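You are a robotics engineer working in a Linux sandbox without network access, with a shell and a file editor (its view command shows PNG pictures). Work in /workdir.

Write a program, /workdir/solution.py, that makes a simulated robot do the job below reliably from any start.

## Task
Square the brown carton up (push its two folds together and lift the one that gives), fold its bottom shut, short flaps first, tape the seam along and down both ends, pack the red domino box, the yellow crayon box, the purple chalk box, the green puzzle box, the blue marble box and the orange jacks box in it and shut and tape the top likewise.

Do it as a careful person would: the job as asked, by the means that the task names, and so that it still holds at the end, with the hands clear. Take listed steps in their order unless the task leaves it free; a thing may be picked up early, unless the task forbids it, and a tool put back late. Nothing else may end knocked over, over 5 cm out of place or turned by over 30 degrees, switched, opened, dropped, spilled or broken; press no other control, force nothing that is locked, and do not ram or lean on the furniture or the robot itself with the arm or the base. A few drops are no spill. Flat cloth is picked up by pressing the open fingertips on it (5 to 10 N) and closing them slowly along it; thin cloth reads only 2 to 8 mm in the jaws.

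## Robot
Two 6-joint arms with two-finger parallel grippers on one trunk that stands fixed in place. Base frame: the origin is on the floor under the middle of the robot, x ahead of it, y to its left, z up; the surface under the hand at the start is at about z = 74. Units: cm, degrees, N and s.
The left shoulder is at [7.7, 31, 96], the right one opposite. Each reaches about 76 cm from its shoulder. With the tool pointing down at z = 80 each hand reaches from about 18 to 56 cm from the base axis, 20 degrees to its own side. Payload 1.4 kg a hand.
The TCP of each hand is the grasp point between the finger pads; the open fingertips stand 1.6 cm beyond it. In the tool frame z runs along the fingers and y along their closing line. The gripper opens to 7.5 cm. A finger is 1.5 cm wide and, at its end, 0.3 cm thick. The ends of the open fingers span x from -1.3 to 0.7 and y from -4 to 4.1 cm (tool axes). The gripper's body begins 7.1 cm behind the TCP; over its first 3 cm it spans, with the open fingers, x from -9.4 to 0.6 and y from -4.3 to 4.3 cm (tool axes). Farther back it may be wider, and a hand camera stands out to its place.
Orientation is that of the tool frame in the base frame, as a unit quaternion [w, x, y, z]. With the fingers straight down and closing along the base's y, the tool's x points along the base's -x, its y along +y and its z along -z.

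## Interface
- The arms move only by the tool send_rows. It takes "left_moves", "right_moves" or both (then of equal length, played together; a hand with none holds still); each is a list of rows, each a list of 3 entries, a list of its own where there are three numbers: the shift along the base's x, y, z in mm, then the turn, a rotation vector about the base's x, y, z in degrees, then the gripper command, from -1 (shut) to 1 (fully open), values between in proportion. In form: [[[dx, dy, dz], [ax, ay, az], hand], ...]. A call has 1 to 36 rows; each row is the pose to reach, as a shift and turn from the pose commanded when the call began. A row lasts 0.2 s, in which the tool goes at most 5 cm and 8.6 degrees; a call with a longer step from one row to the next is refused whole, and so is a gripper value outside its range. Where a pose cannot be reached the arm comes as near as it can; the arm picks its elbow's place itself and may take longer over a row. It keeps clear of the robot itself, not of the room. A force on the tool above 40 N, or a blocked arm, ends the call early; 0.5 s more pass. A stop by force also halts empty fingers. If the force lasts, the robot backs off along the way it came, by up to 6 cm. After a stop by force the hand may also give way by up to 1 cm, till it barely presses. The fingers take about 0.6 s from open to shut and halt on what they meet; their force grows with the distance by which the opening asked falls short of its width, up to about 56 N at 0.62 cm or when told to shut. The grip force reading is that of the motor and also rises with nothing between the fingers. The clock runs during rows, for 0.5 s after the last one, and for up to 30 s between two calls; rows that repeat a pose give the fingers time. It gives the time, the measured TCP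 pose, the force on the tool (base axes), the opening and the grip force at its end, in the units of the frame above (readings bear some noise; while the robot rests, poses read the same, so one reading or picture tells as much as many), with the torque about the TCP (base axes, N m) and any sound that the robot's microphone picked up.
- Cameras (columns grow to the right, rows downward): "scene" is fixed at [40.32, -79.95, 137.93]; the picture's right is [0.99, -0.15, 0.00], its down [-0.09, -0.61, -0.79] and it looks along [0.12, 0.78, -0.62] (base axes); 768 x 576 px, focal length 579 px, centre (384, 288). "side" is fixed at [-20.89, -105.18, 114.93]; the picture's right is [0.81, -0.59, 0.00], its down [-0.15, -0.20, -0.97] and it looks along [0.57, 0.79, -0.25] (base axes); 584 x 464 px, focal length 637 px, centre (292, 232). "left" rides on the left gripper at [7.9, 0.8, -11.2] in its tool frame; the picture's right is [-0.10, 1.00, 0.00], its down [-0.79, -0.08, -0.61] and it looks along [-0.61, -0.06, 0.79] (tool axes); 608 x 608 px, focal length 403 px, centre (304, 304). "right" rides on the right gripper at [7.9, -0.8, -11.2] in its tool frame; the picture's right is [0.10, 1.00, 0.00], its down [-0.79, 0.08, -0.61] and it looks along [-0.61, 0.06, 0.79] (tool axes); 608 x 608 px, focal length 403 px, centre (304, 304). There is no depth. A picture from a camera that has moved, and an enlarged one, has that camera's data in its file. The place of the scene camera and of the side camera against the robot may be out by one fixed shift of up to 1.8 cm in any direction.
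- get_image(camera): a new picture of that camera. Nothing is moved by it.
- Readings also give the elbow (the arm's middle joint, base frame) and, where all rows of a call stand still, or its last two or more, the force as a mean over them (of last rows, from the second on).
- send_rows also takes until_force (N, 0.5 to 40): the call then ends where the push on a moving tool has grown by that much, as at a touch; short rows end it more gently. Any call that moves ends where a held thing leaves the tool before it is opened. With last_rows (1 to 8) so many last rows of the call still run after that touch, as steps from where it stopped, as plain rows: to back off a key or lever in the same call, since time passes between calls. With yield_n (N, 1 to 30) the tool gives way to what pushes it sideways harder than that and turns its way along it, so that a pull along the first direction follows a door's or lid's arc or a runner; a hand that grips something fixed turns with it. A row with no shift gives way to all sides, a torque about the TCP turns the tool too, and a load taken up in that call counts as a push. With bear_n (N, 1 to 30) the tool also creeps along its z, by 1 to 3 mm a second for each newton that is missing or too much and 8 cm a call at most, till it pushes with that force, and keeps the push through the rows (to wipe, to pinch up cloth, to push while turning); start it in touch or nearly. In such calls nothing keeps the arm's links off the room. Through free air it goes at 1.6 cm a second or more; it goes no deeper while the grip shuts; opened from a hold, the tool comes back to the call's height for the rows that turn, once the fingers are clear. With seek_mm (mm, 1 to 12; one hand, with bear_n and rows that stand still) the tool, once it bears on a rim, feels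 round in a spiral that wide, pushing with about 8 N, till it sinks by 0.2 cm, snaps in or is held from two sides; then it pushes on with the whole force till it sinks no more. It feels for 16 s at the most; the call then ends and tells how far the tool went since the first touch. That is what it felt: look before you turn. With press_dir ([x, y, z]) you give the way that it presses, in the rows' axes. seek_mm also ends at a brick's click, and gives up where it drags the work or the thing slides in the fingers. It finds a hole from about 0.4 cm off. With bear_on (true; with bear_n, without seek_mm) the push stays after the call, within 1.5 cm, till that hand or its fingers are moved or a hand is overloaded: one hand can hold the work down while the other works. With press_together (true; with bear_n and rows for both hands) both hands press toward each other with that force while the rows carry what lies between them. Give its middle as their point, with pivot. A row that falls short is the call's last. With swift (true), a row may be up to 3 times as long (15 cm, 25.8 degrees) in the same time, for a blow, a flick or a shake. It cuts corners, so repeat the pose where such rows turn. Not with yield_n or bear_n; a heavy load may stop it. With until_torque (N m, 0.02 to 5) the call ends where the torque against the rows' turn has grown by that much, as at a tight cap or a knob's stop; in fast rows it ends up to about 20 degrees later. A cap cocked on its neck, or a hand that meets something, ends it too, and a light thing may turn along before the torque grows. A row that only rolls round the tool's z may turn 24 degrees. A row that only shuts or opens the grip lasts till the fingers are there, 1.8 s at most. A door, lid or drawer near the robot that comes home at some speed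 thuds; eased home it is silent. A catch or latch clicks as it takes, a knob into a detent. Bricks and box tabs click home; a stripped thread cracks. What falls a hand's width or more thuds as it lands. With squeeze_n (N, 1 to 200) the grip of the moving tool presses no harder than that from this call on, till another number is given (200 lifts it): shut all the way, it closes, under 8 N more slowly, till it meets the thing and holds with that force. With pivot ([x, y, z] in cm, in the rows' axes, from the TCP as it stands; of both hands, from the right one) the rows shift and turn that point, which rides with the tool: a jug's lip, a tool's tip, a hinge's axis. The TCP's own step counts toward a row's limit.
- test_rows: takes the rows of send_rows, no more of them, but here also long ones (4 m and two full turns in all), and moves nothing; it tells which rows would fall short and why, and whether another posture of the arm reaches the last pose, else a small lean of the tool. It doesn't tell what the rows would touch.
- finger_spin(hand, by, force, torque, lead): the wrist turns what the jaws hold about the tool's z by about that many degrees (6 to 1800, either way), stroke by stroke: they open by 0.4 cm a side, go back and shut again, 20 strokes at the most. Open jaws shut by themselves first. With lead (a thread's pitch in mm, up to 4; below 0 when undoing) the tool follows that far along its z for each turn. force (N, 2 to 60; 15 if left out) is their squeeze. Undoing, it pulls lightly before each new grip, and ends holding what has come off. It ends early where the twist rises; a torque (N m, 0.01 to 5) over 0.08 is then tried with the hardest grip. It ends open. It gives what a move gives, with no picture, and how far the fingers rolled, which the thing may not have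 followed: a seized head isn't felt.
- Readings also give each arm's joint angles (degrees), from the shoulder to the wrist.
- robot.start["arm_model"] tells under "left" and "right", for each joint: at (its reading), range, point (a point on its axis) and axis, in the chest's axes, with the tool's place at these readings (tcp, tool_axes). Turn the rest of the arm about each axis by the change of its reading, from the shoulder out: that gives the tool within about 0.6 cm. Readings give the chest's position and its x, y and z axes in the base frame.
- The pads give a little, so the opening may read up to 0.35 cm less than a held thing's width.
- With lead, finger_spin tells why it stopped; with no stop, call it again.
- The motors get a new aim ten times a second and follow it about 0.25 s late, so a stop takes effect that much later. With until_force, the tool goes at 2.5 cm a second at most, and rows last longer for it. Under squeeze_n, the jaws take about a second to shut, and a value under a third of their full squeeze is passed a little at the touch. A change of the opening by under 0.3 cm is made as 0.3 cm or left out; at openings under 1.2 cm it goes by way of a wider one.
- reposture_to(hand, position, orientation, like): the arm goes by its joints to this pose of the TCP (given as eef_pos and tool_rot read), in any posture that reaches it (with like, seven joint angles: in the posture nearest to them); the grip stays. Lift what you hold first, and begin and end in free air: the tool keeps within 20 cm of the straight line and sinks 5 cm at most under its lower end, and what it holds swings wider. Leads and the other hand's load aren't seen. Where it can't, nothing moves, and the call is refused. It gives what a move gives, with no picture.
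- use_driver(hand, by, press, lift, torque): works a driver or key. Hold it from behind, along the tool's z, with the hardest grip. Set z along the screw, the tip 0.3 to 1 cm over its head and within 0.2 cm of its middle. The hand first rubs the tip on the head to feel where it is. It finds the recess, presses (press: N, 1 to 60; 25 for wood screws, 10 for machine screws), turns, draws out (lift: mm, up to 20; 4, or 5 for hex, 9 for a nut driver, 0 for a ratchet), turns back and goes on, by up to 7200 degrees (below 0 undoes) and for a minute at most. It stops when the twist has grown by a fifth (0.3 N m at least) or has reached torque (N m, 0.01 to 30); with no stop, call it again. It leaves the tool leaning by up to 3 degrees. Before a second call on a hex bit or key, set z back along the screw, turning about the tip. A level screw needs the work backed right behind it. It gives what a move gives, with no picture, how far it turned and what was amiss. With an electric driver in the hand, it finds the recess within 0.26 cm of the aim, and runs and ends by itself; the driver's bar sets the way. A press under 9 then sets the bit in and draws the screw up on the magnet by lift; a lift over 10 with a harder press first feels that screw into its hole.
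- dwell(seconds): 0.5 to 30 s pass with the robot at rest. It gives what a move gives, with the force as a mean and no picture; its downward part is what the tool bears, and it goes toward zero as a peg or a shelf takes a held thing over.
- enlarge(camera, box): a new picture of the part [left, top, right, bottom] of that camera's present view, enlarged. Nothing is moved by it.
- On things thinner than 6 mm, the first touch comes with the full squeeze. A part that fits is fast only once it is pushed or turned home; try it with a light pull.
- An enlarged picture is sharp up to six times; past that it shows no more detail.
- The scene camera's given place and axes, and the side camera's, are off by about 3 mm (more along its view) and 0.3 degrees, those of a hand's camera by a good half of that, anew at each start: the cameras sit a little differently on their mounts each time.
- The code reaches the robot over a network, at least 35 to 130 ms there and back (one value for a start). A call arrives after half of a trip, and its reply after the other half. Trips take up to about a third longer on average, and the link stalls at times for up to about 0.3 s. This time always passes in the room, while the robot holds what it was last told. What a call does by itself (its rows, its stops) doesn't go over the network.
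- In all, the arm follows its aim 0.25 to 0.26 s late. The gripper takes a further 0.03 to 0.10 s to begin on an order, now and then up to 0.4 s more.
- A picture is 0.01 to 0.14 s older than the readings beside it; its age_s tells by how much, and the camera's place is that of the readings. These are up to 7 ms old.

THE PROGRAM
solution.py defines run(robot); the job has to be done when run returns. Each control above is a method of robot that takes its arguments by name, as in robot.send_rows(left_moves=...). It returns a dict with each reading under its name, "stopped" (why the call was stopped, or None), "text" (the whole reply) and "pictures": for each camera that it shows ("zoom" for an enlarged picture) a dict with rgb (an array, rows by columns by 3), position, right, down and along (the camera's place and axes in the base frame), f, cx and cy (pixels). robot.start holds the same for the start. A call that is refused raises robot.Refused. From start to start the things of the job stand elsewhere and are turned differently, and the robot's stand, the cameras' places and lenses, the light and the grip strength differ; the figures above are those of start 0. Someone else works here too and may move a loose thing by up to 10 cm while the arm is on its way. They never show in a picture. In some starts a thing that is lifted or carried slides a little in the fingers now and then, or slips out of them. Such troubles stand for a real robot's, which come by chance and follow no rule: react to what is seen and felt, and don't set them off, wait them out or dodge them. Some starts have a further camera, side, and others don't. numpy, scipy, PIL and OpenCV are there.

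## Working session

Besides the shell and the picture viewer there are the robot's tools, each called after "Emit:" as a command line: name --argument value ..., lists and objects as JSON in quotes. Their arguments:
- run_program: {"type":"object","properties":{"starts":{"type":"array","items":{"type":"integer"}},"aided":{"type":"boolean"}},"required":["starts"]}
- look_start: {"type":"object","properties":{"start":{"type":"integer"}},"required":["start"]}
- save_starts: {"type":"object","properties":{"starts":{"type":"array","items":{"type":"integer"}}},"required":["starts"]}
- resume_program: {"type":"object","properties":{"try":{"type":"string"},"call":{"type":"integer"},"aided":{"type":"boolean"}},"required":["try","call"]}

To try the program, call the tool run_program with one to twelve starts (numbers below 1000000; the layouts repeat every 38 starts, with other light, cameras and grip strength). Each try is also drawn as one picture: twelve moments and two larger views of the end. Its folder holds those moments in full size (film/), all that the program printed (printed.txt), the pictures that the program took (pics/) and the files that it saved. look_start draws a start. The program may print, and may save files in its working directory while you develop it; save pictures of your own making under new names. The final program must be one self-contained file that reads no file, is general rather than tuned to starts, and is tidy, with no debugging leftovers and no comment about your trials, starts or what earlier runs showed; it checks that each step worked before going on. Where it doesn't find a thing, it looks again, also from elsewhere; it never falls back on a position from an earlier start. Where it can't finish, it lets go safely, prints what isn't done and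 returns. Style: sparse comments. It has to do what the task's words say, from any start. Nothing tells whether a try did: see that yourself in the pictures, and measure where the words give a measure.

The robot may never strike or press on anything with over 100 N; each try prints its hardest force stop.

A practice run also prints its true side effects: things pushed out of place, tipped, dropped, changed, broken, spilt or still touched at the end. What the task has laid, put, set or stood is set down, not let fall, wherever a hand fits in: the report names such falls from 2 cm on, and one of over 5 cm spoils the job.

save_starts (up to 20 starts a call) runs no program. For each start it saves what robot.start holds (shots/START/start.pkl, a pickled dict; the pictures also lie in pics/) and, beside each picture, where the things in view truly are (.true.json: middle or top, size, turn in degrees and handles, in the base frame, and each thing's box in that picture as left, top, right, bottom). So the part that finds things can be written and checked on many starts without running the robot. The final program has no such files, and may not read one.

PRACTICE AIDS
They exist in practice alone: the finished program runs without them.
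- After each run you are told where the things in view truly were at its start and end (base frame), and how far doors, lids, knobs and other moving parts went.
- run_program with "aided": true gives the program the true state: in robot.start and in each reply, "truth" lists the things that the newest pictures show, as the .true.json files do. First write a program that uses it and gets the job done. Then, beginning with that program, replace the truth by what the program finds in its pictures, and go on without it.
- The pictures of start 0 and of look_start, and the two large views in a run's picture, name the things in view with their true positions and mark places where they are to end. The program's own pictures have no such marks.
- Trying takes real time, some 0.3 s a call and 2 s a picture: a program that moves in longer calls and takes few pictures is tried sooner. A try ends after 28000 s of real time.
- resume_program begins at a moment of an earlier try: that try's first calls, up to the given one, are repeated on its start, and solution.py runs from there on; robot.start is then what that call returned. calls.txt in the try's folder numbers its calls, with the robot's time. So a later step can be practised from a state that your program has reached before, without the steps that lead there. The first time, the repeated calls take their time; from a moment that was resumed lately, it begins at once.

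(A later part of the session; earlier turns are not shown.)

```bash
cd /workdir; cat src2/i_job.py
```

```text
# ---------------------------------------------------------------- the job

LYING, UPRIGHT = carton(-180, 90, SHUT, OPEN), carton(90, 90, SHUT, OPEN)
# where in the carton each toy's inner lower edge is set down
SLOTS = {"red": (-5, 1.5, 0.7), "yellow": (-5, -2.1, 1.4), "purple": (5, -2.1, 1.4), "green": (5, 1.5, 0.7),
         "blue": (0, -1.7, 3.4), "orange": (0, 1.5, 4.3)}


class Job(Gunner):
    """The steps of the job."""

    inside = dict.fromkeys(TOYS, 0.0)

    def make_room(self):
        """Chooses the place to work at, and clears it and the carton's way there."""
        edge = max(next((x for x in range(10, 50) if self.table.inset([(x, y, TABLE)]) > 0), 32) for y in (-8, -20))
        self.spot = vec(np.clip(edge + 11, 43, 49), -13)
        self.berth = vec(max(self.spot[0], 47), -24)
        start, end = self.where("carton"), placed(*self.berth, -90)
        self.zones = [block((-20, 20 + 2.5 * t), (-13.5, 13.5), (-1, 9), None, blend(start, end, t))
                      for t in np.linspace(0, 1, 5)]
        self.zones.append(block((-17, 20), (-14.5, 16), (-1, 9), None, placed(*self.spot, -90)))
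        if self.in_the_way(*self.things["gun"]):
            self.stage_gun()
        for name in sorted(TOYS, key=lambda n: self.where(n)[0, 3]):
            if self.in_the_way(*self.things[name]):
                self.move_toy(name, lambda: self.waiting_places(name))
        self.zones = self.zones[-2:]

    def waiting_places(self, name):
        places = self.free_places(name, np.arange(24, 66, 3), np.arange(-4, 42, 3), (-60, -20, 20, 90), self.zones)
        base = self.bot.arm["left"].base
        places.sort(key=lambda p: max(45, np.linalg.norm(p[1][:3, 3] - base)) / 8 - min(p[0], 4.5) + abs(p[1][1, 0]))
        return [T for room, T in places[:60] if room > 1]

    def see_sleeve(self, guess, angles, reach):
        """Finds the carton on its long wall, and the angle of its end walls; the guess is for the lower wall's middle."""
        def attempt(views, angle, T, reach):
            return locate(views, carton(0, angle), T @ pose((WIDE * cosd(angle), 0, 0)), reach, 2 * reach)

        self.bot.stand_back(apply(guess, carton(0).corners[::3]))
        views = [self.bot.view("scene", guess[:3, 3] + 6 * Z, 30)]
        seen = max((attempt(views, a, guess, reach) for a in angles), key=lambda s: s.merit)
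        for step in (6, 3, 1):
            wall = seen.shape.wall
            T = seen.T @ pose((-WIDE * cosd(wall), 0, 0))
            others = [attempt(views, a, T, 0.5) for a in (wall - step, wall + step) if a > 1]
            seen = max([seen] + others, key=lambda s: s.merit)
        self.things["carton"] = seen.shape, seen.T
        if not seen.sure:
            self.see_carton([carton(0, a) for a in (2, 25, 50, 70, 90, 110)], reach=4, free=HANDS)
        return self.things["carton"][0].wall

    def square(self):
        """Holds the left fold, and lifts the right one up and over, far enough for the creases to take."""
        bot, beyond = self.bot, 138
        for _ in range(4):
            shape, T = self.things["carton"]
            wall = self.see_sleeve(T @ pose((-WIDE * cosd(shape.wall), 0, 0)), (2, 25, 50, 70, 90), 3)
            if abs(wall - 90) <= 5:
                return
            if wall < 8:
                self.things["carton"] = FLAT, self.where("carton")
                self.lay_out(self.berth)
            elif wall > 50:
                beyond += 1.2 * (90 - wall)
            self.raise_fold(beyond)
        raise Failure("the carton does not stay square")

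    def raise_fold(self, beyond):
        bot, (shape, T) = self.bot, self.things["carton"]
        C = T @ pose((-WIDE * cosd(shape.wall), 0, 0))
        u, v = C[:3, 0], C[:3, 1]

        def finger(x, z, lean):
            return reaching(apply(C, (x, 0, z)), aim(leaning(u, lean), -v))

        def fold_at(angle, lean=28):
            deep = np.interp(angle, (2, 30), (0, 1))
            T = finger(LONG + 2 * WIDE * cosd(angle) + 0.5 * deep + slack, floor + 2 * WIDE * sind(angle), lean)
            return shifted(T, T[:3, 2] * (0.3 + 1.2 * deep))

        slack = floor = 0.0
        flat = shape.wall < 8
        bot.jaws(left=0, right=0, rows=2)
        self.approach(left=finger(-12.5, 6, 36), right=finger(28.5, 6, 28) if flat else shifted(fold_at(shape.wall), 3 * (u + Z)))
        bot.move(left=finger(-12.5, 1.2, 36), right=finger(28.5, 1.2, 28) if flat else shifted(fold_at(shape.wall), 2 * u), step=1.5)
        bot.settle(*HANDS)
        if flat:
            bot.move(left=finger(-12.5, 0, 36), right=finger(28.5, 0, 28), push=each(-3 * Z), rows=3)
            floor, low = bot.miss("right")[2], bot.miss("left")[2]
            bot.move(right=finger(28.5, floor + 0.3, 28), push={"right": 0 * Z}, rows=2)
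            bot.settle("right", within=0.15)
            bot.move(left=finger(-11, low, 36), right=finger(26, floor + 0.3, 28), rows=4,
                     push={"left": 4 * u - 3 * Z, "right": -4 * u})
            bot.press(left=9 * u - 3 * Z, right=-9 * u)
            stay, slack = bot.miss("left") @ u, bot.miss("right") @ u
            expect(abs(slack - stay) < 3, "the fingers have missed the carton's folds")
            bot.move(left=finger(stay - 11, low, 36), right=finger(26 + slack, floor + 2.8, 28), step=0.7)
            most = 27 * bot.arm["left"].strength(bot.goal("left"), 27 * u - 3 * Z)
            bot.press(left=most * u - 3 * Z, right=-most * u, rows=8)
        else:
            stay, low, most = 0.0, 0.0, 8.0
            bot.move(left=finger(-12.5, 0, 36), push={"left": -3 * Z}, rows=3)
            bot.move(left=finger(-11, 0, 36), right=fold_at(shape.wall), rows=4)
        for angle, force in ((20, most), (30, 14), (45, 8), (60, 4), (75, 2), (88, 2)):
            if angle > shape.wall:
                bot.move(right=fold_at(angle), push={"left": force * u - 3 * Z, "right": -force * u}, step=1.0)
                expect(np.linalg.norm(bot.miss("right")) < 4, "the fold does not rise")
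        bot.move(right=fold_at(97, 45), left=finger(stay - 11, low, 42), push={"right": -2 * u - 2 * Z}, step=1)
        bot.press(right=-1.5 * u - 9 * Z)
        bot.move(left=[finger(-13, 1, 42), finger(-18, 5, 42), finger(-27, 10, 42)], push={"left": 0 * Z})
        for angle, lean, force in ((110, 40, 8), (122, 30, 6), (beyond, 20, 6)):
            bot.move(right=fold_at(min(angle, beyond), lean), push={"right": -u - force * Z}, step=1.0)
        bot.robot.dwell(seconds=6)
        bot.move(right=[fold_at(a, 25) for a in (125, 110, 95) if a < beyond], push={"right": -2 * Z}, step=1.5)
        bot.move(right=[shifted(fold_at(80, 25), 2 * u + Z), shifted(fold_at(80, 25), 5 * (u + Z))], push={"right": 0 * Z})
        self.things["carton"] = carton(0), shifted(C, -3 * u)

    def tumble(self, offset, after, place, quarter=90):
        """Clamps the end walls between three fingertips, lifts the carton and rolls its near side up."""
        bot, (before, T) = self.bot, self.things["carton"]
        start = T @ pose(before.middle * Z + offset)
        end = placed(*place, -90) @ pose(after.middle * Z, rot(X, -quarter)) @ pose(offset)
        corners = apply(inv(start) @ T, before.corners)
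        low = min((corners @ rot(X, -a)[2]).min() for a in np.linspace(0, quarter, 7))
        lifted = [shifted(F, (TABLE + 1.8 - low - F[2, 3]) * Z) for F in (start, end)]
        frames = [start] + [blend(*lifted, t) for t in np.linspace(0, 1, 7)] + [end]

        def grip(tilt, spin):
            toward = rot(X, -spin) @ Y
            return reaching(-(LONG + 0.3) * X, aim(X * cosd(tilt) + toward * sind(tilt), toward), vec(-1.3, 0, 1.6))

        def merit(G):
            room = min(self.clearance(apply(F @ G, outline(6.0)), ["carton"]) for F in (start, end))
            return min(bot.arm["left"].margin(*(F @ G for F in frames)) / 6, room, 2.5) + (start @ G)[2, 2] / 9

        G = max((grip(*angles) for angles in product((16, 22, 29, 35), (20, 28, 35, 43, 50))), key=merit)
        expect(merit(G) > 0, "the left hand has no room beside the carton")

        def hands(F, out, up=0.0):
            u, v = F[:3, 0], np.cross(Z, F[:3, 0])
            R = aim(leaning(-u, 45), -v * cosd(15) + (Z - u) * sind(15) * sind(45))
            right = reaching(F[:3, 3] + u * (LONG + 0.3 + out) + up * Z, R, vec(0.7, 0, 1.6))
            return {"left": shifted(F @ G, up * Z - out * u), "right": right}

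        def squeeze(F):
            return {"left": 5.5 * F[:3, 0], "right": -5.5 * F[:3, 0]}

        bot.jaws(left=5.6, right=0, rows=2)
        self.approach(**hands(start, 4, 2))
        bot.move(**hands(start, 1.2))
        bot.settle(*HANDS)
        bot.move(**hands(start, 0), push=squeeze(start), rows=6)
        out = (bot.miss("right") - bot.miss("left")) @ start[:3, 0] / 2
        expect(abs(out) < 1.5, "the fingers have missed the carton's end walls")
        bot.move(**hands(frames[1], out), step=1.0)
        bot.move(**{h: [hands(F, out)[h] for F in frames[2:-1]] for h in HANDS}, push=squeeze(end), step=1, turn=3.5)
        bot.move(**hands(end, out, -0.3), step=0.6)
        bot.move(**hands(end, 1.5, -0.3), push=each(0 * Z), rows=6)
        bot.move(**hands(end, 4.5, 2))
        self.see_carton([after, before], placed(*place, -90), 3, 8, HANDS)
        expect(self.things["carton"][0] is after, "the carton has not turned over")

    def set_on_end(self, after):
        """Pinches the upper long flap of the lying carton, and rolls the carton onto its far end."""
        if self.things["carton"][0].roll:
            self.slide(self.berth + (1, 5), within=(2.5, 8))
        place = self.spot + (0, 0.8 * (self.spot[0] - 43))
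        bot, arm, (before, T) = self.bot, self.bot.arm["left"], self.things["carton"]
        far, near = before.corners[:, 1].max(), before.corners[:, 1].min()
        pivots = T @ pose(far * Y), placed(*place, -90) @ pose(-(WIDE + BOARD) * Y)
        frames = [shifted(blend(*pivots, t * t), min(1.5, 9 * t, 9 - 9 * t) * Z) @ pose(R=rot(X, -90 * t)) @ pose(-far * Y)
                  for t in np.linspace(0, 1, 10)]

        def pinch(x, lean, deep):
            R = aim(Y * cosd(lean) + X * sind(lean), Y * sind(lean) - X * cosd(lean))
            return reaching((x, near + deep, 2 * WIDE + 1.5 * BOARD), R, vec(-0.3, 0, 1.2))

        def before_edge(G):
            raised = G @ pose(R=rot(X, 14 * np.sign(G[2, 1])))
            return shifted(raised, (near - 2.4 - G[1, 3]) * Y - X)

        def merit(G):
            room, q = before.clearance(apply(G, outline(3.0))).min(), arm.ik(T @ before_edge(G))[0]
            margins = [arm.margin(T @ G) + 8, arm.margin(frames[-1] @ shifted(G, -4.5 * Y)), 4 * arm.from_trunk(q),
                       4 * arm.from_trunk(arm.ik(T @ G)[0])]
            return min(*margins, 6, 30 * room - 9) + G[1, 3] - near - abs(G[0, 3]) / 2

        G = max((pinch(*p) for p in product((1, 0, -2, -4), (45, 52, 60, 68), (2.6, 3.2, 4))), key=merit)
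        clear = before_edge(G)
        bot.jaws(left=4.5, rows=2)
        self.approach(left=T @ clear)
        bot.settle("left")
        bot.move(left=T @ G, step=1.2)
        bot.settle("left", tries=1)
        bot.jaws(left=0, squeeze=30, rows=6)
        held = 0.1 < bot.width("left") < 1.2
        if held:
            bot.move(left=[F @ G for F in frames[1:]] + [shifted(frames[-1] @ G, -0.2 * Z)], step=1.2, turn=4)
        bot.jaws(left=3.5)
        bot.move(left=frames[-1] @ shifted(G, clear[:3, 3] - G[:3, 3]) if held else T @ clear, step=1.5)
        self.see_carton([after, before], placed(*place, -90), 3, 8, HANDS)
        expect(self.things["carton"][0] is after, "the carton has not come to stand")

    def stand(self):
        if self.things["carton"][0].roll == 0:
            self.set_on_end(carton(-90))

    def upper(self, near, short, far):
        """The standing carton's shape, with these angles of the flaps that are up."""
        if self.things["carton"][0].roll < 0:
            shape = carton(-90, 90, (near, short, far, short), OPEN)
        else:
            shape = carton(90, 90, SHUT, (far, short, near, short))
        shape.flaps = near, short, far
        return shape

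    def hinges(self):
        shape, T = self.things["carton"]
        return shifted(T, (shape.middle + HINGE - 0.1) * Z)

    def spread_long_flaps(self, most):
        """Bends both long flaps outward, so that the short ones can pass between them."""
        bot, B = self.bot, self.hinges()
        u, v = B[:3, 0], B[:3, 1]

        def inside(hand, angle, up=0.0):
            s = bot.arm[hand].side
            p = apply(B, (-1.5 * s, -s * (WIDE - 0.8 + 6 * sind(angle)), 5.7 * cosd(angle) + up))
            return reaching(p, aim(leaning(s * u, 40), -s * u))

        bot.jaws(left=0, right=0, rows=2)
        self.approach(**both(inside, -20, 5))
        bot.settle(*HANDS, tries=2)
        bot.move(**both(inside, -20), step=1.5)
        force = 2.0
        for angle in np.linspace(0, most, 4):
            bot.move(**both(inside, angle), push={"left": -force * v, "right": force * v}, step=0.8, rows=3)
            force = np.clip(force + 0.8 + 0.75 * (bot.miss("left") - bot.miss("right")) @ v, 1, 9)
        bot.move(**both(inside, -10), push=each(0 * Z), step=1)
        bot.move(**both(inside, -10, 5))
        self.see_carton(free=HANDS)

    def fold_short_flaps(self, most):
        for spread in (0, 16, 26):
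            if spread:
                self.spread_long_flaps(spread)
            if self.push_short_flaps(most):
                return self.see_carton([self.upper(0, 65, 0)], reach=3)
            self.see_carton([self.upper(0, short, 0) for short in (0, 25)], reach=4, turn=10, free=HANDS)
        raise Failure("the short flaps do not fold")

    def push_short_flaps(self, most):
        """Pushes them in against each other; tells whether they went."""
        bot, B = self.bot, self.hinges()
        u = B[:3, 0]

        def inward(hand, angle):
            return bot.arm[hand].side * u * cosd(angle) - Z * sind(angle)

        def on_flap(hand, angle, off=0.5, radius=5.8):
            s = bot.arm[hand].side
            p = apply(B, (-s * LONG, 0, -BOARD)) + radius * inward(hand, angle - 90) - off * inward(hand, angle)
            return reaching(p, aim(leaning(s * u, np.interp(angle, (0, 45, 90, 135), (56, 40, 32, 22))), -s * u))

        bot.jaws(left=5, right=5, rows=2)
        self.approach(**both(on_flap, 0, 4))
        bot.settle(*HANDS)
        bot.move(**both(on_flap, 0))
        force = 2.0
        for angle in [*range(12, most, 16), most]:
            bot.move(**both(on_flap, angle), push={h: force * inward(h, angle) for h in HANDS}, step=1)
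            lags = [-bot.miss(h) @ inward(h, angle) for h in HANDS]
            if np.mean(lags) > 1.6 or max(lags) > 2.8:
                break
            force = np.clip(force + 1.5 * np.mean(lags) + 0.3, 1, 8)
        back = [a for a in (90, 60) if a < angle] or [angle]
        bot.move(**{h: [on_flap(h, a) for a in back] for h in HANDS}, push=each(0 * Z), step=1.5)
        bot.move(**(both(on_flap, 30, 2, 9) if angle > 70 else both(on_flap, 0, 3, 7)))
        return angle > 100

    def fold_far_flap(self, ajar):
        """Both hands pinch it at its root and turn it in; the right hand ends pressing it down."""
        bot, B = self.bot, self.hinges()
        u, v = B[:3, 0], B[:3, 1]

        def pinch(hand, angle, radius, x=5.8, lean=32, beyond=0.0, back=0.0, off=0.0, tilt=None):
            s = bot.arm[hand].side
            R = rot(u, angle if tilt is None else tilt) @ aim(leaning(s * u, lean), -s * u)
            p = apply(B, (-s * x, WIDE + beyond, 0)) + rot(u, angle) @ (radius * Z + off * v)
            return reaching(p - back * R[:, 2], R)

        def end_grip(angle, back=0.0):
            return pinch("left", angle, 5.5, x=8.2, lean=74, back=back)

        def pin(angle, off):
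            return pinch("right", angle, 5.5, x=1.5, lean=45, off=off, tilt=5)

        if ajar < 20:
            bot.jaws(left=6, right=6)
            bot.move(**both(pinch, 15, 10.5, beyond=2.2))
            bot.settle(*HANDS)
            bot.move(**both(pinch, 15, 5, beyond=1), step=1.2)
            bot.move(**both(pinch, 15, 1.3), step=1)
            bot.settle(*HANDS, tries=1)
            bot.move(**both(pinch, 15, 0.8), opening=each(1.5), rows=6)
            bot.jaws(left=0, right=0, squeeze=25, rows=5)
            expect(all(0.1 < bot.width(h) < 1.2 for h in HANDS), "the fingers have missed the far flap")
            bot.move(**both(pinch, 51, 0.8), push=each(-2.5 * Z), turn=3)
            bot.move(left=bot.goal("left"), opening={"left": 2}, push={"left": 0 * Z, "right": -5 * Z}, rows=3)
            bot.move(left=[pinch("left", 51, 4, x=7.5, lean=45), end_grip(51)], step=1.2, turn=5)
        else:
            bot.jaws(left=3.5)
            self.approach(left=end_grip(ajar, 6), right=shifted(pin(73, 4), 5 * Z))
            bot.settle("left")
            bot.move(left=end_grip(ajar), step=1.2)
        bot.settle("left", tries=1)
        bot.jaws(left=0, squeeze=25, rows=5)
        expect(0.1 < bot.width("left") < 1.2, "the fingers have missed the far flap's end")
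        bot.press(left=-6 * Z, right=0 * Z)
        if ajar < 20:
            bot.jaws(right=2)
            bot.move(right=pinch("right", 51, 0.8, back=10), step=1.5)
        bot.move(left=end_grip(74), push={"left": -7 * Z}, turn=2.5)
        bot.jaws(right=0)
        bot.move(right=[shifted(bot.goal("right"), 3 * Z), pin(73, 4)])
        bot.settle("right")
        bot.move(right=pin(73, 0.3), step=1)
        bot.press(right=-13 * Z - 1.5 * v, left=0 * Z)
        bot.move(left=shifted(end_grip(74), 1.1 * Z), opening={"left": 3}, rows=5)
        bot.move(left=shifted(end_grip(74, 5), 1.1 * Z), step=1.2)
        bot.move(right=pin(90, 0.3), push={"right": -17 * Z}, step=0.5)
        bot.move(left=shifted(end_grip(74, 5), 9 * Z))
        expect(abs(bot.miss("right")[2]) < 1.3, "the far flap is not down")
        self.see_carton([self.upper(0, 90, 90)], reach=2.5)

    def fold_near_flap(self):
        """The left hand pushes it over, and ends pressing on both long flaps."""
        bot, B = self.bot, self.hinges()
        u, v, arm = B[:3, 0], B[:3, 1], bot.arm["left"]
        pinned, drift, more = bot.miss("right") @ v, 0.0, 0.0

        def on_flap(angle, off=0.0):
            R = rot(u, np.interp(angle, (0, 90), (20, 0))) @ aim(leaning(u, 40), -u)
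            arm.tip = vec(0.5, -1.8 * np.sign(R[:, 1] @ v), 1.6)
            return reaching(apply(B, (-3, drift - WIDE, 0)) + rot(u, -angle) @ (5.9 * Z - (0.4 + off) * v), R, arm.tip)

        bot.jaws(left=3.6)
        bot.travel("left", shifted(on_flap(0, 1.5), 5 * Z))
        bot.settle("left")
        bot.move(left=on_flap(0, 1.5), step=1.5)
        for angle, force in ((0, 1), (10, 3.5), (20, 5.5), (32, 6.5), (45, 7.5), (60, 8.5), (75, 9.5), (90, 11)):
            way = rot(u, -angle) @ v
            push = (force + more) * way
            bot.move(left=on_flap(angle), push={"left": push, "right": -19 * Z - v * (push @ v)}, step=1, rows=3)
            drift = bot.miss("right") @ v - pinned
            more = np.clip(more - 1.5 * (bot.tip("left") - apply(on_flap(angle), arm.tip)) @ way, -1, 5)
        arm.tip = FINGERTIP
        bot.press(left=-24 * Z, right=-3 * Z)
        bot.move(right=shifted(bot.goal("right"), 5 * Z + 3 * u), push={"right": 0 * Z}, step=1)
        expect(abs(bot.tip("left")[2] - B[2, 3] - 0.7) < 1.3, "the long flaps are not down")
        self.see_carton([self.upper(90, 90, 90)], reach=2, free=["right"])

    def hold_down(self):
        """The left hand presses on the seam near its left end."""
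        bot, B = self.bot, self.hinges()
        T = reaching(apply(B, (-8.3, 0, 0.4)), aim(leaning(B[:3, 0], 40), -B[:3, 0]), vec(0.5, 0, 1.6))
        if not np.any(bot.arm["left"].push):
            bot.jaws(left=3.6, rows=2)
            self.approach(left=shifted(T, 5 * Z))
        elif gap(bot.goal("left"), T)[0] > 2.5:
            bot.move(left=shifted(bot.goal("left"), 2 * Z), push={"left": 0 * Z}, step=0.6)
        else:
            return
        bot.move(left=shifted(T, 2.2 * Z))
        bot.move(left=T, push={"left": -18 * Z}, step=0.6)

    def tape_half(self, length):
        """Tapes the right end, and sees that the tape then reaches this far along the seam."""
        bot = self.bot
        for force in (5, 6, 7):
            if not self.held:
                self.pick_gun()
            if not np.any(bot.arm["left"].push):
                self.hold_down()
            self.strip(self.hinges(), force, self.hold_down)
            self.rest_gun()
            if length > 15:
                self.let_up()
            B = self.hinges()
            close = self.glance("right", apply(B, (6, 0, -2)), 30, B[:3, 0] - 0.4 * X, 45)
            views = self.see_carton([self.upper(90, 90, 90)], reach=2, views=[close] if close else [])
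            down, along = self.tape_seen(self.hinges(), views)
            if down > 4 and along > length:
                return self.let_up()
        raise Failure("the tape does not stick")

    def let_up(self):
        if np.any(self.bot.arm["left"].push):
            self.bot.move(left=shifted(self.bot.goal("left"), 4 * Z), push={"left": 0 * Z}, step=1)
            self.see_carton(free=HANDS)

    def fold_and_tape(self):
        """Folds the upper flaps down from where they stand, and lays the first strip."""
        near, short, far = self.things["carton"][0].flaps
        self.stage_gun()
        self.slide(self.spot, within=(1.5, 4) if far < 20 else (4, 8))
        if near < 40:
            if short < 45:
                self.fold_short_flaps(120)
            self.fold_far_flap(far)
            self.fold_near_flap()
        self.tape_half(12)

    def tape_on(self):
        self.stage_gun()
        self.slide(self.spot, within=(3, 7))
        self.tape_half(20.5)

    def turn_over(self):
        if self.things["carton"][0].roll == -90:
            self.slide(self.spot, within=(4, 8))
            self.tumble(vec(0, -2.5, 1.8), LYING, vec(47, -19))
        if self.things["carton"][0] is LYING:
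            self.set_on_end(UPRIGHT)

    def way_in(self, name):
        """The toy's poses from over the carton down to its place, where it stands on its inner edge."""
        x, side = SLOTS[name][0], np.sign(SLOTS[name][1])
        last = pose(SLOTS[name], rot(X, 21 * side)) @ pose(side * TOYS[name][1] / 2 * Y)
        poses = [pose((0.4 * x, 0, 19.5)), pose((0.85 * x, 0, 9)),
                 pose(last[:3, 3] * (0.93, 0.55, 1) + 4 * Z, rot(X, 13 * side)), last]
        return [self.where("carton") @ P @ pose(R=rot(Z, 180 * (x < 0))) for P in poses]

    def stow(self, name):
        """Lowers the toy that the right hand holds into the carton, and takes the hand out."""
        bot, arm = self.bot, self.bot.arm["right"]
        self.approach(right=self.way_in(name)[0] @ arm.grip)
        way = [T @ arm.grip for T in self.way_in(name)]
        bot.creep("right", [blend(a, b, t) for a, b, ts in zip(way, way[1:], ((0.25, 0.6, 1), (1,), (0.4, 0.75))) for t in ts])
        bot.move(right=way[3], step=0.5, turn=2)
        expect(abs(bot.width("right") - TOYS[name][1]) < 0.6, f"the {name} box has left the hand")
        arm.weight = 0.0
        bot.press(right=-2 * Z, rows=3)
        bot.press(right=0 * Z, rows=1)
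        bot.jaws(right=TOYS[name][1] + 0.9)
        del self.held["right"]
        arm.carry()
        bot.move(right=[shifted(way[3], -2.2 * way[3][:3, 2] + 0.5 * Z), way[2]], step=0.9)
        bot.move(right=way[1::-1], opening={"right": 1}, step=1.8)

    def look_inside(self):
        """The toys whose colour the carton shows more of than at the last look."""
        T, before = self.where("carton"), self.inside
        view = self.glance("right", T[:3, 3] + 4 * Z, 29, T[:3, 0], 75)
        self.see_carton(reach=2, views=[view] if view else [])
        if view:
            within = (np.abs(apply(inv(self.where("carton")), CELLS)[..., :2]) < (LONG, WIDE)).all(-1)
            self.inside = {name: 0.25 * from_above(view, name, 4)[1][within].sum() for name in TOYS}
        return [name for name in TOYS if self.inside[name] > before[name] + 3]

    def find_fallen(self, name):
        shape, T = self.things["carton"]
        if name in TOYS and shape is UPRIGHT and gap(T, self.where(name))[0] < 16 and name in self.look_inside():
            del self.things[name]
        else:
            self.find(name)

    def pack(self, name):
        size = TOYS[name]
        grip, opening = toy_grip(size, 0, 24 if SLOTS[name][0] else 3, 0, 1.7), size[1] + 2

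        def handy(T):
            return max((self.ease("right", slid(T, (0, 0, turn)) @ grip, opening, [name]), turn) for turn in (0, 180))

        def places():
            T = self.where("carton")
            found = self.free_places(name, np.arange(27, 54, 3), np.arange(-11, 11, 3), (0, 30, 60, 90, -40),
                                     [block((-14, 14), (-11, 11), (-1, 9), None, T)])
            found.sort(key=lambda p: gap(p[1], placed(38, -3, 30))[0] + abs(yaw_of(p[1]) - 30) / 15 - min(p[0], 6))
            return (T for room, T in found[:80] if room > 2 and handy(T)[0] > 0.8)

        def plan():
            shape, T = self.things[name]
            ease, turn = handy(T)
            if ease < 0.2:
                raise Moved(f"the {name} box has moved")
            self.things[name] = shape, slid(T, (0, 0, turn))
            return grip, opening, np.eye(4)

        if name not in self.things:
            return
        self.slide(vec(np.clip(self.spot[0] - 4, 40, 43), -26), within=(2.5, 6))
        for _ in range(3):
            if self.things[name][0].size != size:
                self.draw_near(name)
        expect(self.things[name][0].size == size, f"the {name} box does not lie flat")
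        if handy(self.where(name))[0] < 0.6:
            self.move_toy(name, places)
        self.take("right", name, plan, TOY_SQUEEZE, size[1], TOY_WEIGHT)
        self.stow(name)
        self.look_inside()

    def recover(self):
        """Lets go, and sees how the carton has been left."""
        self.let_go()
        if self.table is None:
            return
        shape = self.things["carton"][0]
        if shape.roll == 0 and shape.wall < 8:
            shapes = [carton(0, wall) for wall in (2, 25, 50, 70, 90)]
        elif shape.roll == 0:
            shapes = [shape, carton(-90)]
        elif shape is LYING:
            shapes = [LYING, UPRIGHT]
        else:
            flaps = ((0, 0, 0), (0, 30, 0), (0, 65, 0), (0, 65, 25), (0, 70, 40), (0, 75, 53), (25, 75, 53), (53, 85, 53), (90, 90, 90))
            shapes = [shape] + [self.upper(*f) for f in flaps] + [LYING] * (shape.roll < 0 and shape.flaps[0] == 90)
        self.see_carton(shapes, reach=6, turn=30, free=HANDS)

    def persist(self, step, *args):
        """Does a step; after a mishap, puts things in order and does it again."""
        mishaps = 0.0
        while True:
            try:
                if mishaps:
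                    self.recover()
                return step(*args)
            except Failure as trouble:
                mishaps += 0.5 if isinstance(trouble, Moved) else 1
                if mishaps >= 4:
                    raise

    def steps(self):
        def seal(end):
            return [(f"folding the {end} shut", self.fold_and_tape),
                    (f"turning the carton for the {end}'s second strip", lambda: self.slide(self.spot, half_turn=True)),
                    (f"taping the {end}'s second end", self.tape_on)]

        return [("finding the carton", self.calibrate), ("finding the other things", self.survey),
                ("making room", self.make_room), ("squaring the carton", self.square), ("standing it on end", self.stand),
                *seal("bottom"), ("turning it upright", self.turn_over),
                *[(f"packing the {name} box", lambda name=name: self.pack(name)) for name in TOYS],
                *seal("top"), ("putting the tape gun back", self.return_gun)]

    def leave(self):
        """Lets go of everything, and takes the hands clear."""
        for step in (self.let_go, self.return_gun, lambda: self.bot.stand_back(BENCH)):
            try:
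                step()
            except Failure as trouble:
                print("While clearing up:", trouble)


def run(robot):
    job = Job(robot)
    steps = job.steps()
    for i, (what, step) in enumerate(steps):
        try:
            job.persist(step)
        except Failure as trouble:
            print(f"Stopped: {trouble}. Not done: {', '.join(what for what, _ in steps[i:])}.")
            break
    else:
        print("The carton is packed and taped.")
    job.leave()
```

```bash
cd /workdir; cat src2/d_bot.py; cat src2/c_things.py
```

```text
# ---------------------------------------------------------------- motion

FINGER = np.array([(0.7, 0, 1.6), (-1.3, 0, 1.6), (0.7, 0.3, 1.6), (-1.3, 0.3, 1.6), (0.7, 0, -0.5), (-3.2, 0, -0.5),
                   (-1, 1.0, -0.5), (0.7, 0, -3), (-5.6, 0, -3), (-1.5, 2.0, -3), (0.7, 0, -6.5), (-8.8, 0, -6.5),
                   (-0.5, 3.3, -6.5), (-4, 3.5, -6.5)])
PALM = np.array([(x, y, z) for x in (-9.4, -4.4, 0.6) for y in (-4.5, 0, 4.5) for z in (-7.1, -11)])
LENS, SIGHT = vec(7.9, 0, -11.2), unit(vec(-0.61, 0, 0.79))
FINGER_EDGES = [(0, 4), (4, 7), (7, 10), (1, 5), (5, 8), (8, 11), (2, 6), (3, 6), (6, 9), (9, 12), (9, 13), (13, 11)]
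MOST_LEAD = 9.9
TRUNK_FRONT, TRUNK_TOP = 18.0, 87.0


@lru_cache(maxsize=None)
def outline(opening):
    """Points strewn over the hand, in the tool's frame."""
    finger = np.vstack([np.linspace(FINGER[i], FINGER[j], 4) for i, j in FINGER_EDGES]) + (0, opening / 2, 0)
    camera = LENS + 1.6 * np.vstack([np.eye(3), -np.eye(3)])
    neck = [(-4.4 + 3.8 * cosd(a), 3.8 * sind(a), z) for a in range(0, 360, 45) for z in (-14, -18)]
    return np.vstack([finger, finger * (1, -1, 1), PALM, camera, np.linspace(LENS, (1, 0, -12), 4), neck])


class Arm(Linkage):
    """What one arm is meant to do, and the command that makes its soft joints do it."""

    def __init__(self, hand):
        super().__init__(hand)
        self.name, self.nominal, self.mount = hand, Linkage(hand), np.zeros(6)
        self.goal = self.sent = self.turning = None
        self.opening, self.push, self.way, self.trim = 7.5, np.zeros(3), np.zeros(6), np.zeros(6)
        self.lag = np.array([-STICTION, STICTION])
        self.carry()

    def carry(self, shape=None, grip=np.eye(4), weight=0.0, tip=FINGERTIP):
        """What the hand holds, the tool's pose in that thing's frame, its weight and the tool's point that counts."""
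        self.load = apply(inv(grip), shape.rows[::3, 0]) if shape else np.zeros((0, 3))
        self.grip, self.weight, self.tip = grip, weight, tip

    def strength(self, T, push):
        """The share of this push that the arm can give before it counts as blocked."""
        q = self.ik(T)[0]
        return min(1.0, MOST_LEAD / (gap(self.fk(q + self.give(q, push, self.tip)), self.fk(q))[0] + 1e-6))

    def command(self, T, push):
        q, push = self.ik(T)[0], push * self.strength(T, push)
        moved = np.abs(q - self.turning) > 0.15
        self.way = np.where(moved, np.sign(q - self.turning), self.way)
        self.turning = np.where(moved, q, self.turning)
        lead = self.give(q, push, self.tip)
        if self.weight:
            lead += self.give(q, Z * self.weight, apply(inv(self.grip), 2.5 * Z))
        q = np.clip(q + lead + self.trim + np.where(self.way > 0, self.lag[1], self.lag[0]), Q_LOW, Q_HIGH)
        q[2] = max(q[2], FORE_BEND + 6)
        return self.nominal.fk(q)

    def learn(self, before, now):
        """Notes by how much each joint has stopped short of its command, after a move through free air."""
        short = np.clip(self.nominal.ik(self.sent)[0] - now, -2.5, 2.5)
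        for side, sign in enumerate((-1, 1)):
            telling = (self.way == sign) & ((now - before) * sign > 2)
            self.lag[side] += 0.35 * telling * (short - self.lag[side])

    def pieces(self, q, opening):
        """The arm as convex pieces, each of points and a radius."""
        shoulder, elbow, pitch, wrist, T = self.chain(q)
        fingers = [(apply(T, (FINGER + (0, opening / 2, 0)) * (1, s, 1)), 0.0) for s in (-1, 1)]
        links = ((apply(T, (-4.4, 0, -12)), wrist, 3.8, 2), (wrist, pitch, 4.6, 3), (pitch, elbow, 3.8, 6),
                 (elbow, shoulder, 4.3, 6), (apply(T, LENS), apply(T, (1, 0, -13)), 1.6, 3))
        return fingers + [(apply(T, PALM), 0.0)] + [(np.linspace(a, b, n), r) for a, b, r, n in links]

    def from_trunk(self, q):
        balls = self.balls(q)
        balls = balls[np.linalg.norm(balls[:, :3] - self.base, axis=1) > 12]
        off = balls[:, [0, 2]] - (TRUNK_FRONT, TRUNK_TOP)
        return (np.linalg.norm(off.clip(0), axis=1) + off.max(1).clip(None, 0) - balls[:, 3] / 2).min()

    def balls(self, q, opening=None):
        pieces = self.pieces(q, self.opening if opening is None else opening) + [(apply(self.fk(q), self.load), 0.0)]
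        return np.vstack([np.column_stack([pts, np.full(len(pts), r)]) for pts, r in pieces])


def distance(balls, others):
    return (np.linalg.norm(balls[:, None, :3] - others[:, :3], axis=2) - balls[:, 3:] - others[:, 3]).min()


class Bot:
    """Moves the hands through poses given in the base frame, and takes pictures."""

    def __init__(self, robot):
        self.robot, self.last, self.heard = robot, robot.start, ""
        self.arm = {h: Arm(h) for h in HANDS}
        self.scene, self.scene_error = robot.start["pictures"]["scene"], np.zeros(6)
        self.obstacles, self.gains = {}, {}
        for h, arm in self.arm.items():
            arm.opening, arm.turning = self.width(h), self.joints(h)
            arm.sent, arm.goal = self.reported(h), self.read(h)

    def reported(self, hand):
        w, x, y, z = self.last[hand + "_tool_rot"]
        return pose(self.last[hand + "_eef_pos"], Rotation.from_quat([x, y, z, w]).as_matrix())

    def joints(self, hand):
        return self.arm[hand].nominal.ik(self.reported(hand))[0]

    def read(self, hand):
        return self.arm[hand].fk(self.joints(hand))

    def goal(self, hand):
        return self.arm[hand].goal

    def width(self, hand):
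        return float(self.last[hand + "_gripper_width"])

    def tip(self, hand):
        return apply(self.read(hand), self.arm[hand].tip)

    def miss(self, hand):
        return self.tip(hand) - apply(self.goal(hand), self.arm[hand].tip)

    def cramped(self, hand, T):
        """Whether this command takes the arm close to the trunk or to the other arm."""
        return self.room(hand, self.arm[hand].nominal.ik(T)[0], but=("table", *self.obstacles)) < 1.5

    def send(self, rows, opening=None, **options):
        """Sends commands as they are, splitting long steps. Returns the reason if they were cut short."""
        rows = {h: [self.arm[h].sent] + r for h, r in rows.items()}
        fine = {h: [] for h in rows}
        for i in range(1, len(next(iter(rows.values())))):
            steps = np.array([gap(r[i - 1], r[i]) for r in rows.values()]) / (4.9, 8.4)
            n = max(1, int(np.ceil(steps.max())))
            for h, r in rows.items():
                fine[h] += [blend(r[i - 1], r[i], (k + 1) / n) for k in range(n)]
        count, grips = len(next(iter(fine.values()))), {}
        for h in fine:
            arm = self.arm[h]
            old, arm.opening = arm.opening, (opening or {}).get(h, arm.opening)
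            grips[h] = np.clip(2 * np.linspace(old, arm.opening, count + 1)[1:] / 7.5 - 1, -1, 1)
        for first in range(0, count, 36):
            moves = {}
            for h, r in fine.items():
                arm = self.arm[h]
                moves[h + "_moves"] = [[(10 * (T[:3, 3] - arm.sent[:3, 3])).tolist(),
                                        to_rotvec(T[:3, :3] @ arm.sent[:3, :3].T).tolist(), float(grip)]
                                       for T, grip in zip(r[first:first + 36], grips[h][first:])]
            try:
                if any(self.cramped(h, T) for h, r in fine.items() for T in r[first:first + 36][::-2]):
                    verdict = self.robot.test_rows(**moves)["text"]
                    expect("fall short" not in verdict, verdict)
                self.last = self.robot.send_rows(**moves, **options)
            except self.robot.Refused as refusal:
                raise Failure(f"a move was refused: {refusal}")
            for h, r in fine.items():
                self.arm[h].sent = r[first:first + 36][-1]
            self.heard += "".join(line for line in self.last["text"].splitlines() if line.startswith("heard"))
            why = self.last["stopped"] or "; ".join(str(v) for k, v in self.last.items() if "out of reach" in k)
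            if why:
                for h in fine:
                    lag = 0 if self.last["stopped"] else np.where(self.arm[h].way > 0, *self.arm[h].lag[::-1])
                    self.arm[h].sent = self.arm[h].nominal.fk(self.joints(h) + lag)
                # a pinched flap that turns on its crease is reported as lost, though the jaws still have it
                lost = re.search(r"row (\d+) \((\w+) hand\).*left the tool", why)
                if lost and not self.arm[lost[2]].weight and self.width(lost[2]) > 0.1:
                    return self.send({h: r[min(first + int(lost[1]), count - 1):] for h, r in fine.items()}, **options)
                for h in fine:
                    self.arm[h].goal, self.arm[h].push, self.arm[h].trim = self.read(h), np.zeros(3), np.zeros(6)
                return why
        return None

    def play(self, poses, push=None, **options):
        """One row for each pose; a hand's push changes evenly to the new one on the way."""
        poses = {**{h: [self.goal(h)] for h in push or {}}, **poses}
        count, rows = max(len(p) for p in poses.values()), {}
        for h, path in poses.items():
            arm = self.arm[h]
            old, new = arm.push, np.asarray((push or {}).get(h, arm.push), float)
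            rows[h] = [arm.command(path[min(i, len(path) - 1)], old + (new - old) * (i + 1) / count)
                       for i in range(count)]
            arm.goal, arm.push = path[-1], new
        why = self.send(rows, **options)
        if why:
            raise Failure(why)

    def move(self, step=2.5, turn=6.0, rows=1, **ways):
        """Straight lines through each hand's waypoints; the hands pass their waypoints together."""
        options = {k: ways.pop(k) for k in list(ways) if k not in HANDS}
        ways = {h: [self.goal(h)] + (w if isinstance(w, list) else [w]) for h, w in ways.items()}
        poses = {h: [] for h in ways}
        for i in range(1, max(len(w) for w in ways.values())):
            ends = {h: (w[min(i - 1, len(w) - 1)], w[min(i, len(w) - 1)]) for h, w in ways.items()}
            n = max(max(gap(*e)[0] / step, gap(*e)[1] / turn) for e in ends.values())
            n = max(rows, int(np.ceil(n - 1e-6)))
            for h, e in ends.items():
                poses[h] += [self.arm[h].eased(blend(*e, (k + 1) / n), self.arm[h].tip) for k in range(n)]
        if not options and not any(np.any(self.arm[h].push) for h in poses):
            poses = {h: path + path[-1:] * 2 for h, path in poses.items()}
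        self.play(poses, **options)

    def press(self, rows=4, **forces):
        self.play({h: [self.goal(h)] * rows for h in forces}, forces)

    def settle(self, *hands, within=0.2, tries=3):
        """In free air: trims the commands until the tips are where they are meant to be."""
        for _ in range(tries):
            off = [h for h in hands if np.linalg.norm(self.miss(h)) > within]
            if not off:
                break
            for h in off:
                arm = self.arm[h]
                error = arm.ik(arm.goal)[0] - self.joints(h)
                error[np.abs(error) < 0.2 * STICTION + 0.05] = 0
                reverse = error * arm.way < 0
                arm.trim = np.clip(arm.trim + np.where(reverse, 0.3, 0.9) * error, -2.5, 2.5)
                arm.way = np.where(error != 0, np.sign(error), arm.way)
            self.play({h: [self.goal(h)] * 2 for h in off})

    def creep(self, hand, path):
        """In free air, pose by pose: what the joints fall short by at each is added to the next command."""
        arm = self.arm[hand]
        for T in path:
            self.move(**{hand: T}, step=1.4, turn=3.5)
            if np.linalg.norm(self.miss(hand)) < 2.5:
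                arm.trim = np.clip(arm.trim + 0.75 * (arm.ik(arm.goal)[0] - self.joints(hand)), -3, 3)

    def back_off(self, hand):
        """Takes the hand away from what it is close to."""
        arm = self.arm[hand]
        for way in (3.2 * Z - 2.5 * arm.goal[:3, 2], 5 * Z, 5 * Z + 2 * X, 4 * Z + 4 * X):
            arm.goal = self.read(hand)
            if self.room(hand, self.joints(hand)) > 2:
                return
            with suppress(Failure):
                return self.move(**{hand: shifted(arm.goal, way)}, step=1.2)

    def jaws(self, rows=4, squeeze=None, **widths):
        """Sets the openings, in cm."""
        for h, w in widths.items():
            self.arm[h].opening = w
        options = {} if squeeze is None else {"squeeze_n": squeeze}
        self.send({h: [self.arm[h].sent] * rows for h in widths}, **options)

    def room(self, hand, q, opening=None, but=()):
        """How far the arm, at these joint angles, keeps from the table, the things, the trunk and the other arm."""
        other = self.arm[OTHER[hand]]
        balls = self.arm[hand].balls(q, opening)
        gaps = [distance(balls, other.balls(other.ik(other.goal)[0])) - 3, self.arm[hand].from_trunk(q)]
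        gaps += [(shape.clearance(apply(inv(T), balls[:, :3])) - balls[:, 3]).min()
                 for name, (shape, T) in self.obstacles.items() if name not in but]
        return min(gaps + ([] if "table" in but else [(balls[:, 2] - balls[:, 3]).min() - TABLE - 3]))

    def route(self, hand, stations, step):
        arm, path = self.arm[hand], [stations[0]]
        for a, b in zip(stations, stations[1:]):
            probe = [arm.fk(a + (b - a) * t) for t in np.linspace(0, 1, 5)]
            n = 4 * max(max(gap(A, B)[0] / step, gap(A, B)[1] / (2 * step)) for A, B in zip(probe, probe[1:]))
            path += list(np.linspace(a, b, int(np.ceil(n)) + 1)[1:])
        return path

    def travel(self, hand, goal, step=3.5):
        """Goes by the joints, over or round whatever is in the way."""
        arm = self.arm[hand]
        ends = [self.goal(hand), arm.eased(goal, arm.tip)]
        if arm.margin(ends[1]) < -1:
            raise Failure(f"the {hand} hand cannot reach {goal[:3, 3].round()}")
        qs = [arm.ik(T)[0] for T in ends]
        tight = [min(self.room(hand, q), 2.5) - 0.3 for q in qs]

        def aside(T, up, back, out=0):
            U = shifted(T, up * Z + back * unit((arm.base - T[:3, 3]) * (1, 1, 0)) + out * arm.side * Y)
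            return arm.ik(arm.eased(U, arm.tip))[0]

        def slack(path, floor):
            least = np.inf
            for i, q in enumerate(path):
                wanted = min(2.5, tight[0] + 0.5 * i, tight[1] + 0.5 * (len(path) - 1 - i))
                least = min(least, self.room(hand, q) - wanted)
                if least < floor:
                    break
            return least

        detours = [(0, 0), (5, 0), (10, 0), (16, 2), (3, 9), (11, 10), (20, 10), (8, 18), (3, 2, 16)]
        best = (-np.inf, None)
        for first, second in sorted(((a, b) for a in detours for b in detours), key=lambda p: sum(p[0] + p[1])):
            vias = [aside(T, *d) for T, d in zip(ends, (first, second)) if any(d)]
            if all((q > Q_LOW).all() and (q < Q_HIGH).all() for q in vias):
                path = self.route(hand, [qs[0], *vias, qs[1]], step)
                best = max(best, (slack(path, best[0]), path), key=lambda b: b[0])
                if best[0] >= 0:
                    break
        if best[0] < -2:
            raise Failure(f"the {hand} hand finds no free way to {goal[:3, 3].round()}")
        arm.trim = np.zeros(6)
        self.play({hand: [arm.fk(q) for q in best[1][1:]] + [ends[1]] * 3})
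        if not arm.weight:
            arm.learn(best[1][max(-5, -len(best[1]))], self.joints(hand))

    def veil(self, hand, q, points):
        """The share of the points that the arm, at these joint angles, hides from the scene camera."""
        balls, eye = self.arm[hand].balls(q), np.asarray(self.scene["position"])
        rays = (points - eye) / np.linalg.norm(points - eye, axis=1, keepdims=True)
        off = np.linalg.norm(np.cross(balls[:, None, :3] - eye, rays), axis=2)
        return (off < 1.25 * balls[:, 3:] + 2.5).any(0).mean()

    def rests(self, hand):
        """Joint angles at which the hand is up and out of the way."""
        arm = self.arm[hand]
        turns = [rot(Z, arm.side * azimuth) for azimuth in range(-30, 76, 15)]
        poses = [pose(arm.base + R @ vec(r, 0, 6), R @ aim(leaning(X, 10), -X)) for R in turns for r in (19, 28)]
        return [q for q, _ in map(arm.ik, poses) if self.room(hand, q) > 5]

    def stand_back(self, points, hands=HANDS):
        """Takes the hands up and out of the scene camera's way to the points."""
        for h in hands:
            arm = self.arm[h]
            now = arm.ik(arm.goal)[0]
            choices = [now] * int(self.room(h, now) > 3) + self.rests(h)
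            if choices:
                q = min(choices, key=lambda q: self.veil(h, q, points) + 0.002 * gap(arm.fk(q), arm.goal)[0])
                if q is not now:
                    self.travel(h, arm.fk(q))

    def make_way(self, hand, *poses):
        """Takes the other arm back if it is near the hand's way through these poses."""
        arm, other = self.arm[hand], self.arm[OTHER[hand]]
        stations = [arm.ik(arm.eased(T, arm.tip))[0] for T in (arm.goal, *poses)]
        way = np.vstack([arm.balls(a + t * (b - a)) for a, b in zip(stations, stations[1:]) for t in (0.5, 0.75, 1)])
        if not np.any(other.push) and distance(way, other.balls(other.ik(other.goal)[0])) < 6:
            rest = max(self.rests(other.name), default=None,
                       key=lambda q: min(12, distance(way, other.balls(q))) - 0.02 * gap(other.fk(q), other.goal)[0])
            if rest is not None:
                self.travel(other.name, other.fk(rest))

    def picture(self, camera, around=None, radius=0.0):
        """A new picture; of the scene camera, enlarged about a point."""
        if camera in HANDS:
            self.last = self.robot.dwell(seconds=0.5)
        if around is None or camera != "scene":
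            return self.robot.get_image(camera=camera)["pictures"][camera]
        whole = View(self.scene, camera_pose(self.scene))
        height, width = whole.free.shape
        half = np.array([4 / 3, 1]) * whole.f * radius / np.linalg.norm(around - whole.T[:3, 3])
        half *= min(1.0, width / 2 / half[0], height / 2 / half[1])
        middle = np.clip(whole.project(around), half, (width, height) - half)
        box = [int(c) for c in (*(middle - half), *(middle + half))]
        return self.robot.enlarge(camera=camera, box=box)["pictures"]["zoom"]

    def lens(self, view):
        """The true pose of a view's camera, as far as the errors of the robot are known."""
        if view.camera not in HANDS:
            return nudged(view.given, self.scene_error)
        arm = self.arm[view.camera]
        return nudged(arm.fk(view.joints) @ inv(arm.nominal.fk(view.joints)) @ view.given, arm.mount)

    def view(self, camera, around=None, radius=0.0, picture=None):
        picture = picture or self.picture(camera, around, radius)
        view = View(picture, camera_pose(picture))
        view.camera, view.given = camera, view.T
        view.joints = self.joints(camera) if camera in HANDS else None
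        view.T = self.lens(view)
        for h, arm in self.arm.items():
            pieces = arm.pieces(self.joints(h), self.width(h))
            for pts, radius in pieces[:3] if h == camera else pieces:
                view.cover(pts, 1.25 * radius + (0.6 if h == camera else 1.2))
        if self.gains.get(camera) is None:
            self.gains[camera] = view.cast()
        view.develop(np.ones(3) if self.gains[camera] is None else self.gains[camera])
        return view


def camera_pose(picture):
    left, _, right = np.linalg.svd(np.column_stack([picture[k] for k in ("right", "down", "along")]).astype(float))
    return pose(picture["position"], left @ right)


def watching(target, eye, side):
    """The tool's pose with its camera at the eye and the target in the free upper half of the picture."""
    sight = rot(Y, 14) @ SIGHT
    return reaching(eye, aim(np.asarray(target) - eye, side) @ aim(sight, X).T, LENS)


# ---------------------------------------------------------------- the things

LONG, WIDE, BOARD, FLAP, HINGE = 11.0, 7.5, 0.35, 7.62, 4.57


def panels(wall, bottom, top, frame):
    """The carton's boards. In the frame, at its middle, x runs along the long walls and y to its top."""
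    lean, parts = WIDE * vec(cosd(wall), 0, sind(wall)), []
    folds = [-LONG * X - lean, LONG * X - lean, LONG * X + lean, -LONG * X + lean]
    for i in range(4):
        a, b = folds[i], folds[(i + 1) % 4]
        half, hinge = np.linalg.norm(b - a) / 2, HINGE - BOARD * (i % 2)
        T = frame @ pose((a + b) / 2, np.column_stack([unit(b - a), Y, np.cross(unit(b - a), Y)]))
        parts.append(block((-half, half), (-hinge, hinge), (-BOARD, 0), "card", T))
        for end, angle in ((-1, bottom[i]), (1, top[i])):
            if angle is not None:
                F = T @ pose((0, end * hinge, -BOARD / 2), rot(X, end * angle))
                parts.append(block((0.25 - half, half - 0.25), (0, end * FLAP), (-BOARD / 2, BOARD / 2), "card", F))
    return parts


OPEN, SHUT = (0, 0, 0, 0), (90, 90, 90, 90)


@lru_cache(maxsize=None)
def carton(roll, wall=90, bottom=OPEN, top=OPEN):
    """The carton on the table, rolled about its length: 0 on a long wall, -90 bottom up, 90 upright."""
    frame = pose(R=rot(X, roll))
    low = min(part.corners[:, 2].min() for part in panels(wall, bottom, top, frame))
    shape = Shape(panels(wall, bottom, top, shifted(frame, -low * Z)), 1.0)
    shape.middle, shape.roll, shape.wall, shape.flaps = -low, roll, wall, (0, 0, 0)
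    return shape


TOYS = {"red": (10, 4.8, 3.4), "yellow": (9.2, 5.2, 2.2), "purple": (8.5, 4.5, 2.6),
        "green": (7.5, 5.5, 3.6), "blue": (7, 5, 3.6), "orange": (6.2, 4.4, 3.0)}


@lru_cache(maxsize=None)
def toy(colour, size):
    shape = Shape([block((-size[0] / 2, size[0] / 2), (-size[1] / 2, size[1] / 2), (0, size[2]), colour)], 0.6)
    shape.size = size
    return shape


ROLLER, HANDLE = vec(10.9, -6.1, 3.2), vec(-8.6, -3.0, 2.3)
GUN = Shape([disc((0, 0), 5.4, (0.8, 5.6), "tape"), disc((0, 0), 3.65, (5.5, 5.65), "red"),
             block((-18.8, -5.8), (-4.1, -1.9), (1.7, 4.1), "red"), disc(ROLLER, 1.2, (0.8, 5.6), "black")], 0.7)
SIGN = Shape([block((0, 0.4), (-21.1, 21.1), (0, 30.1), "white", pose(R=rot(Y, 30)))], 1.5)
```

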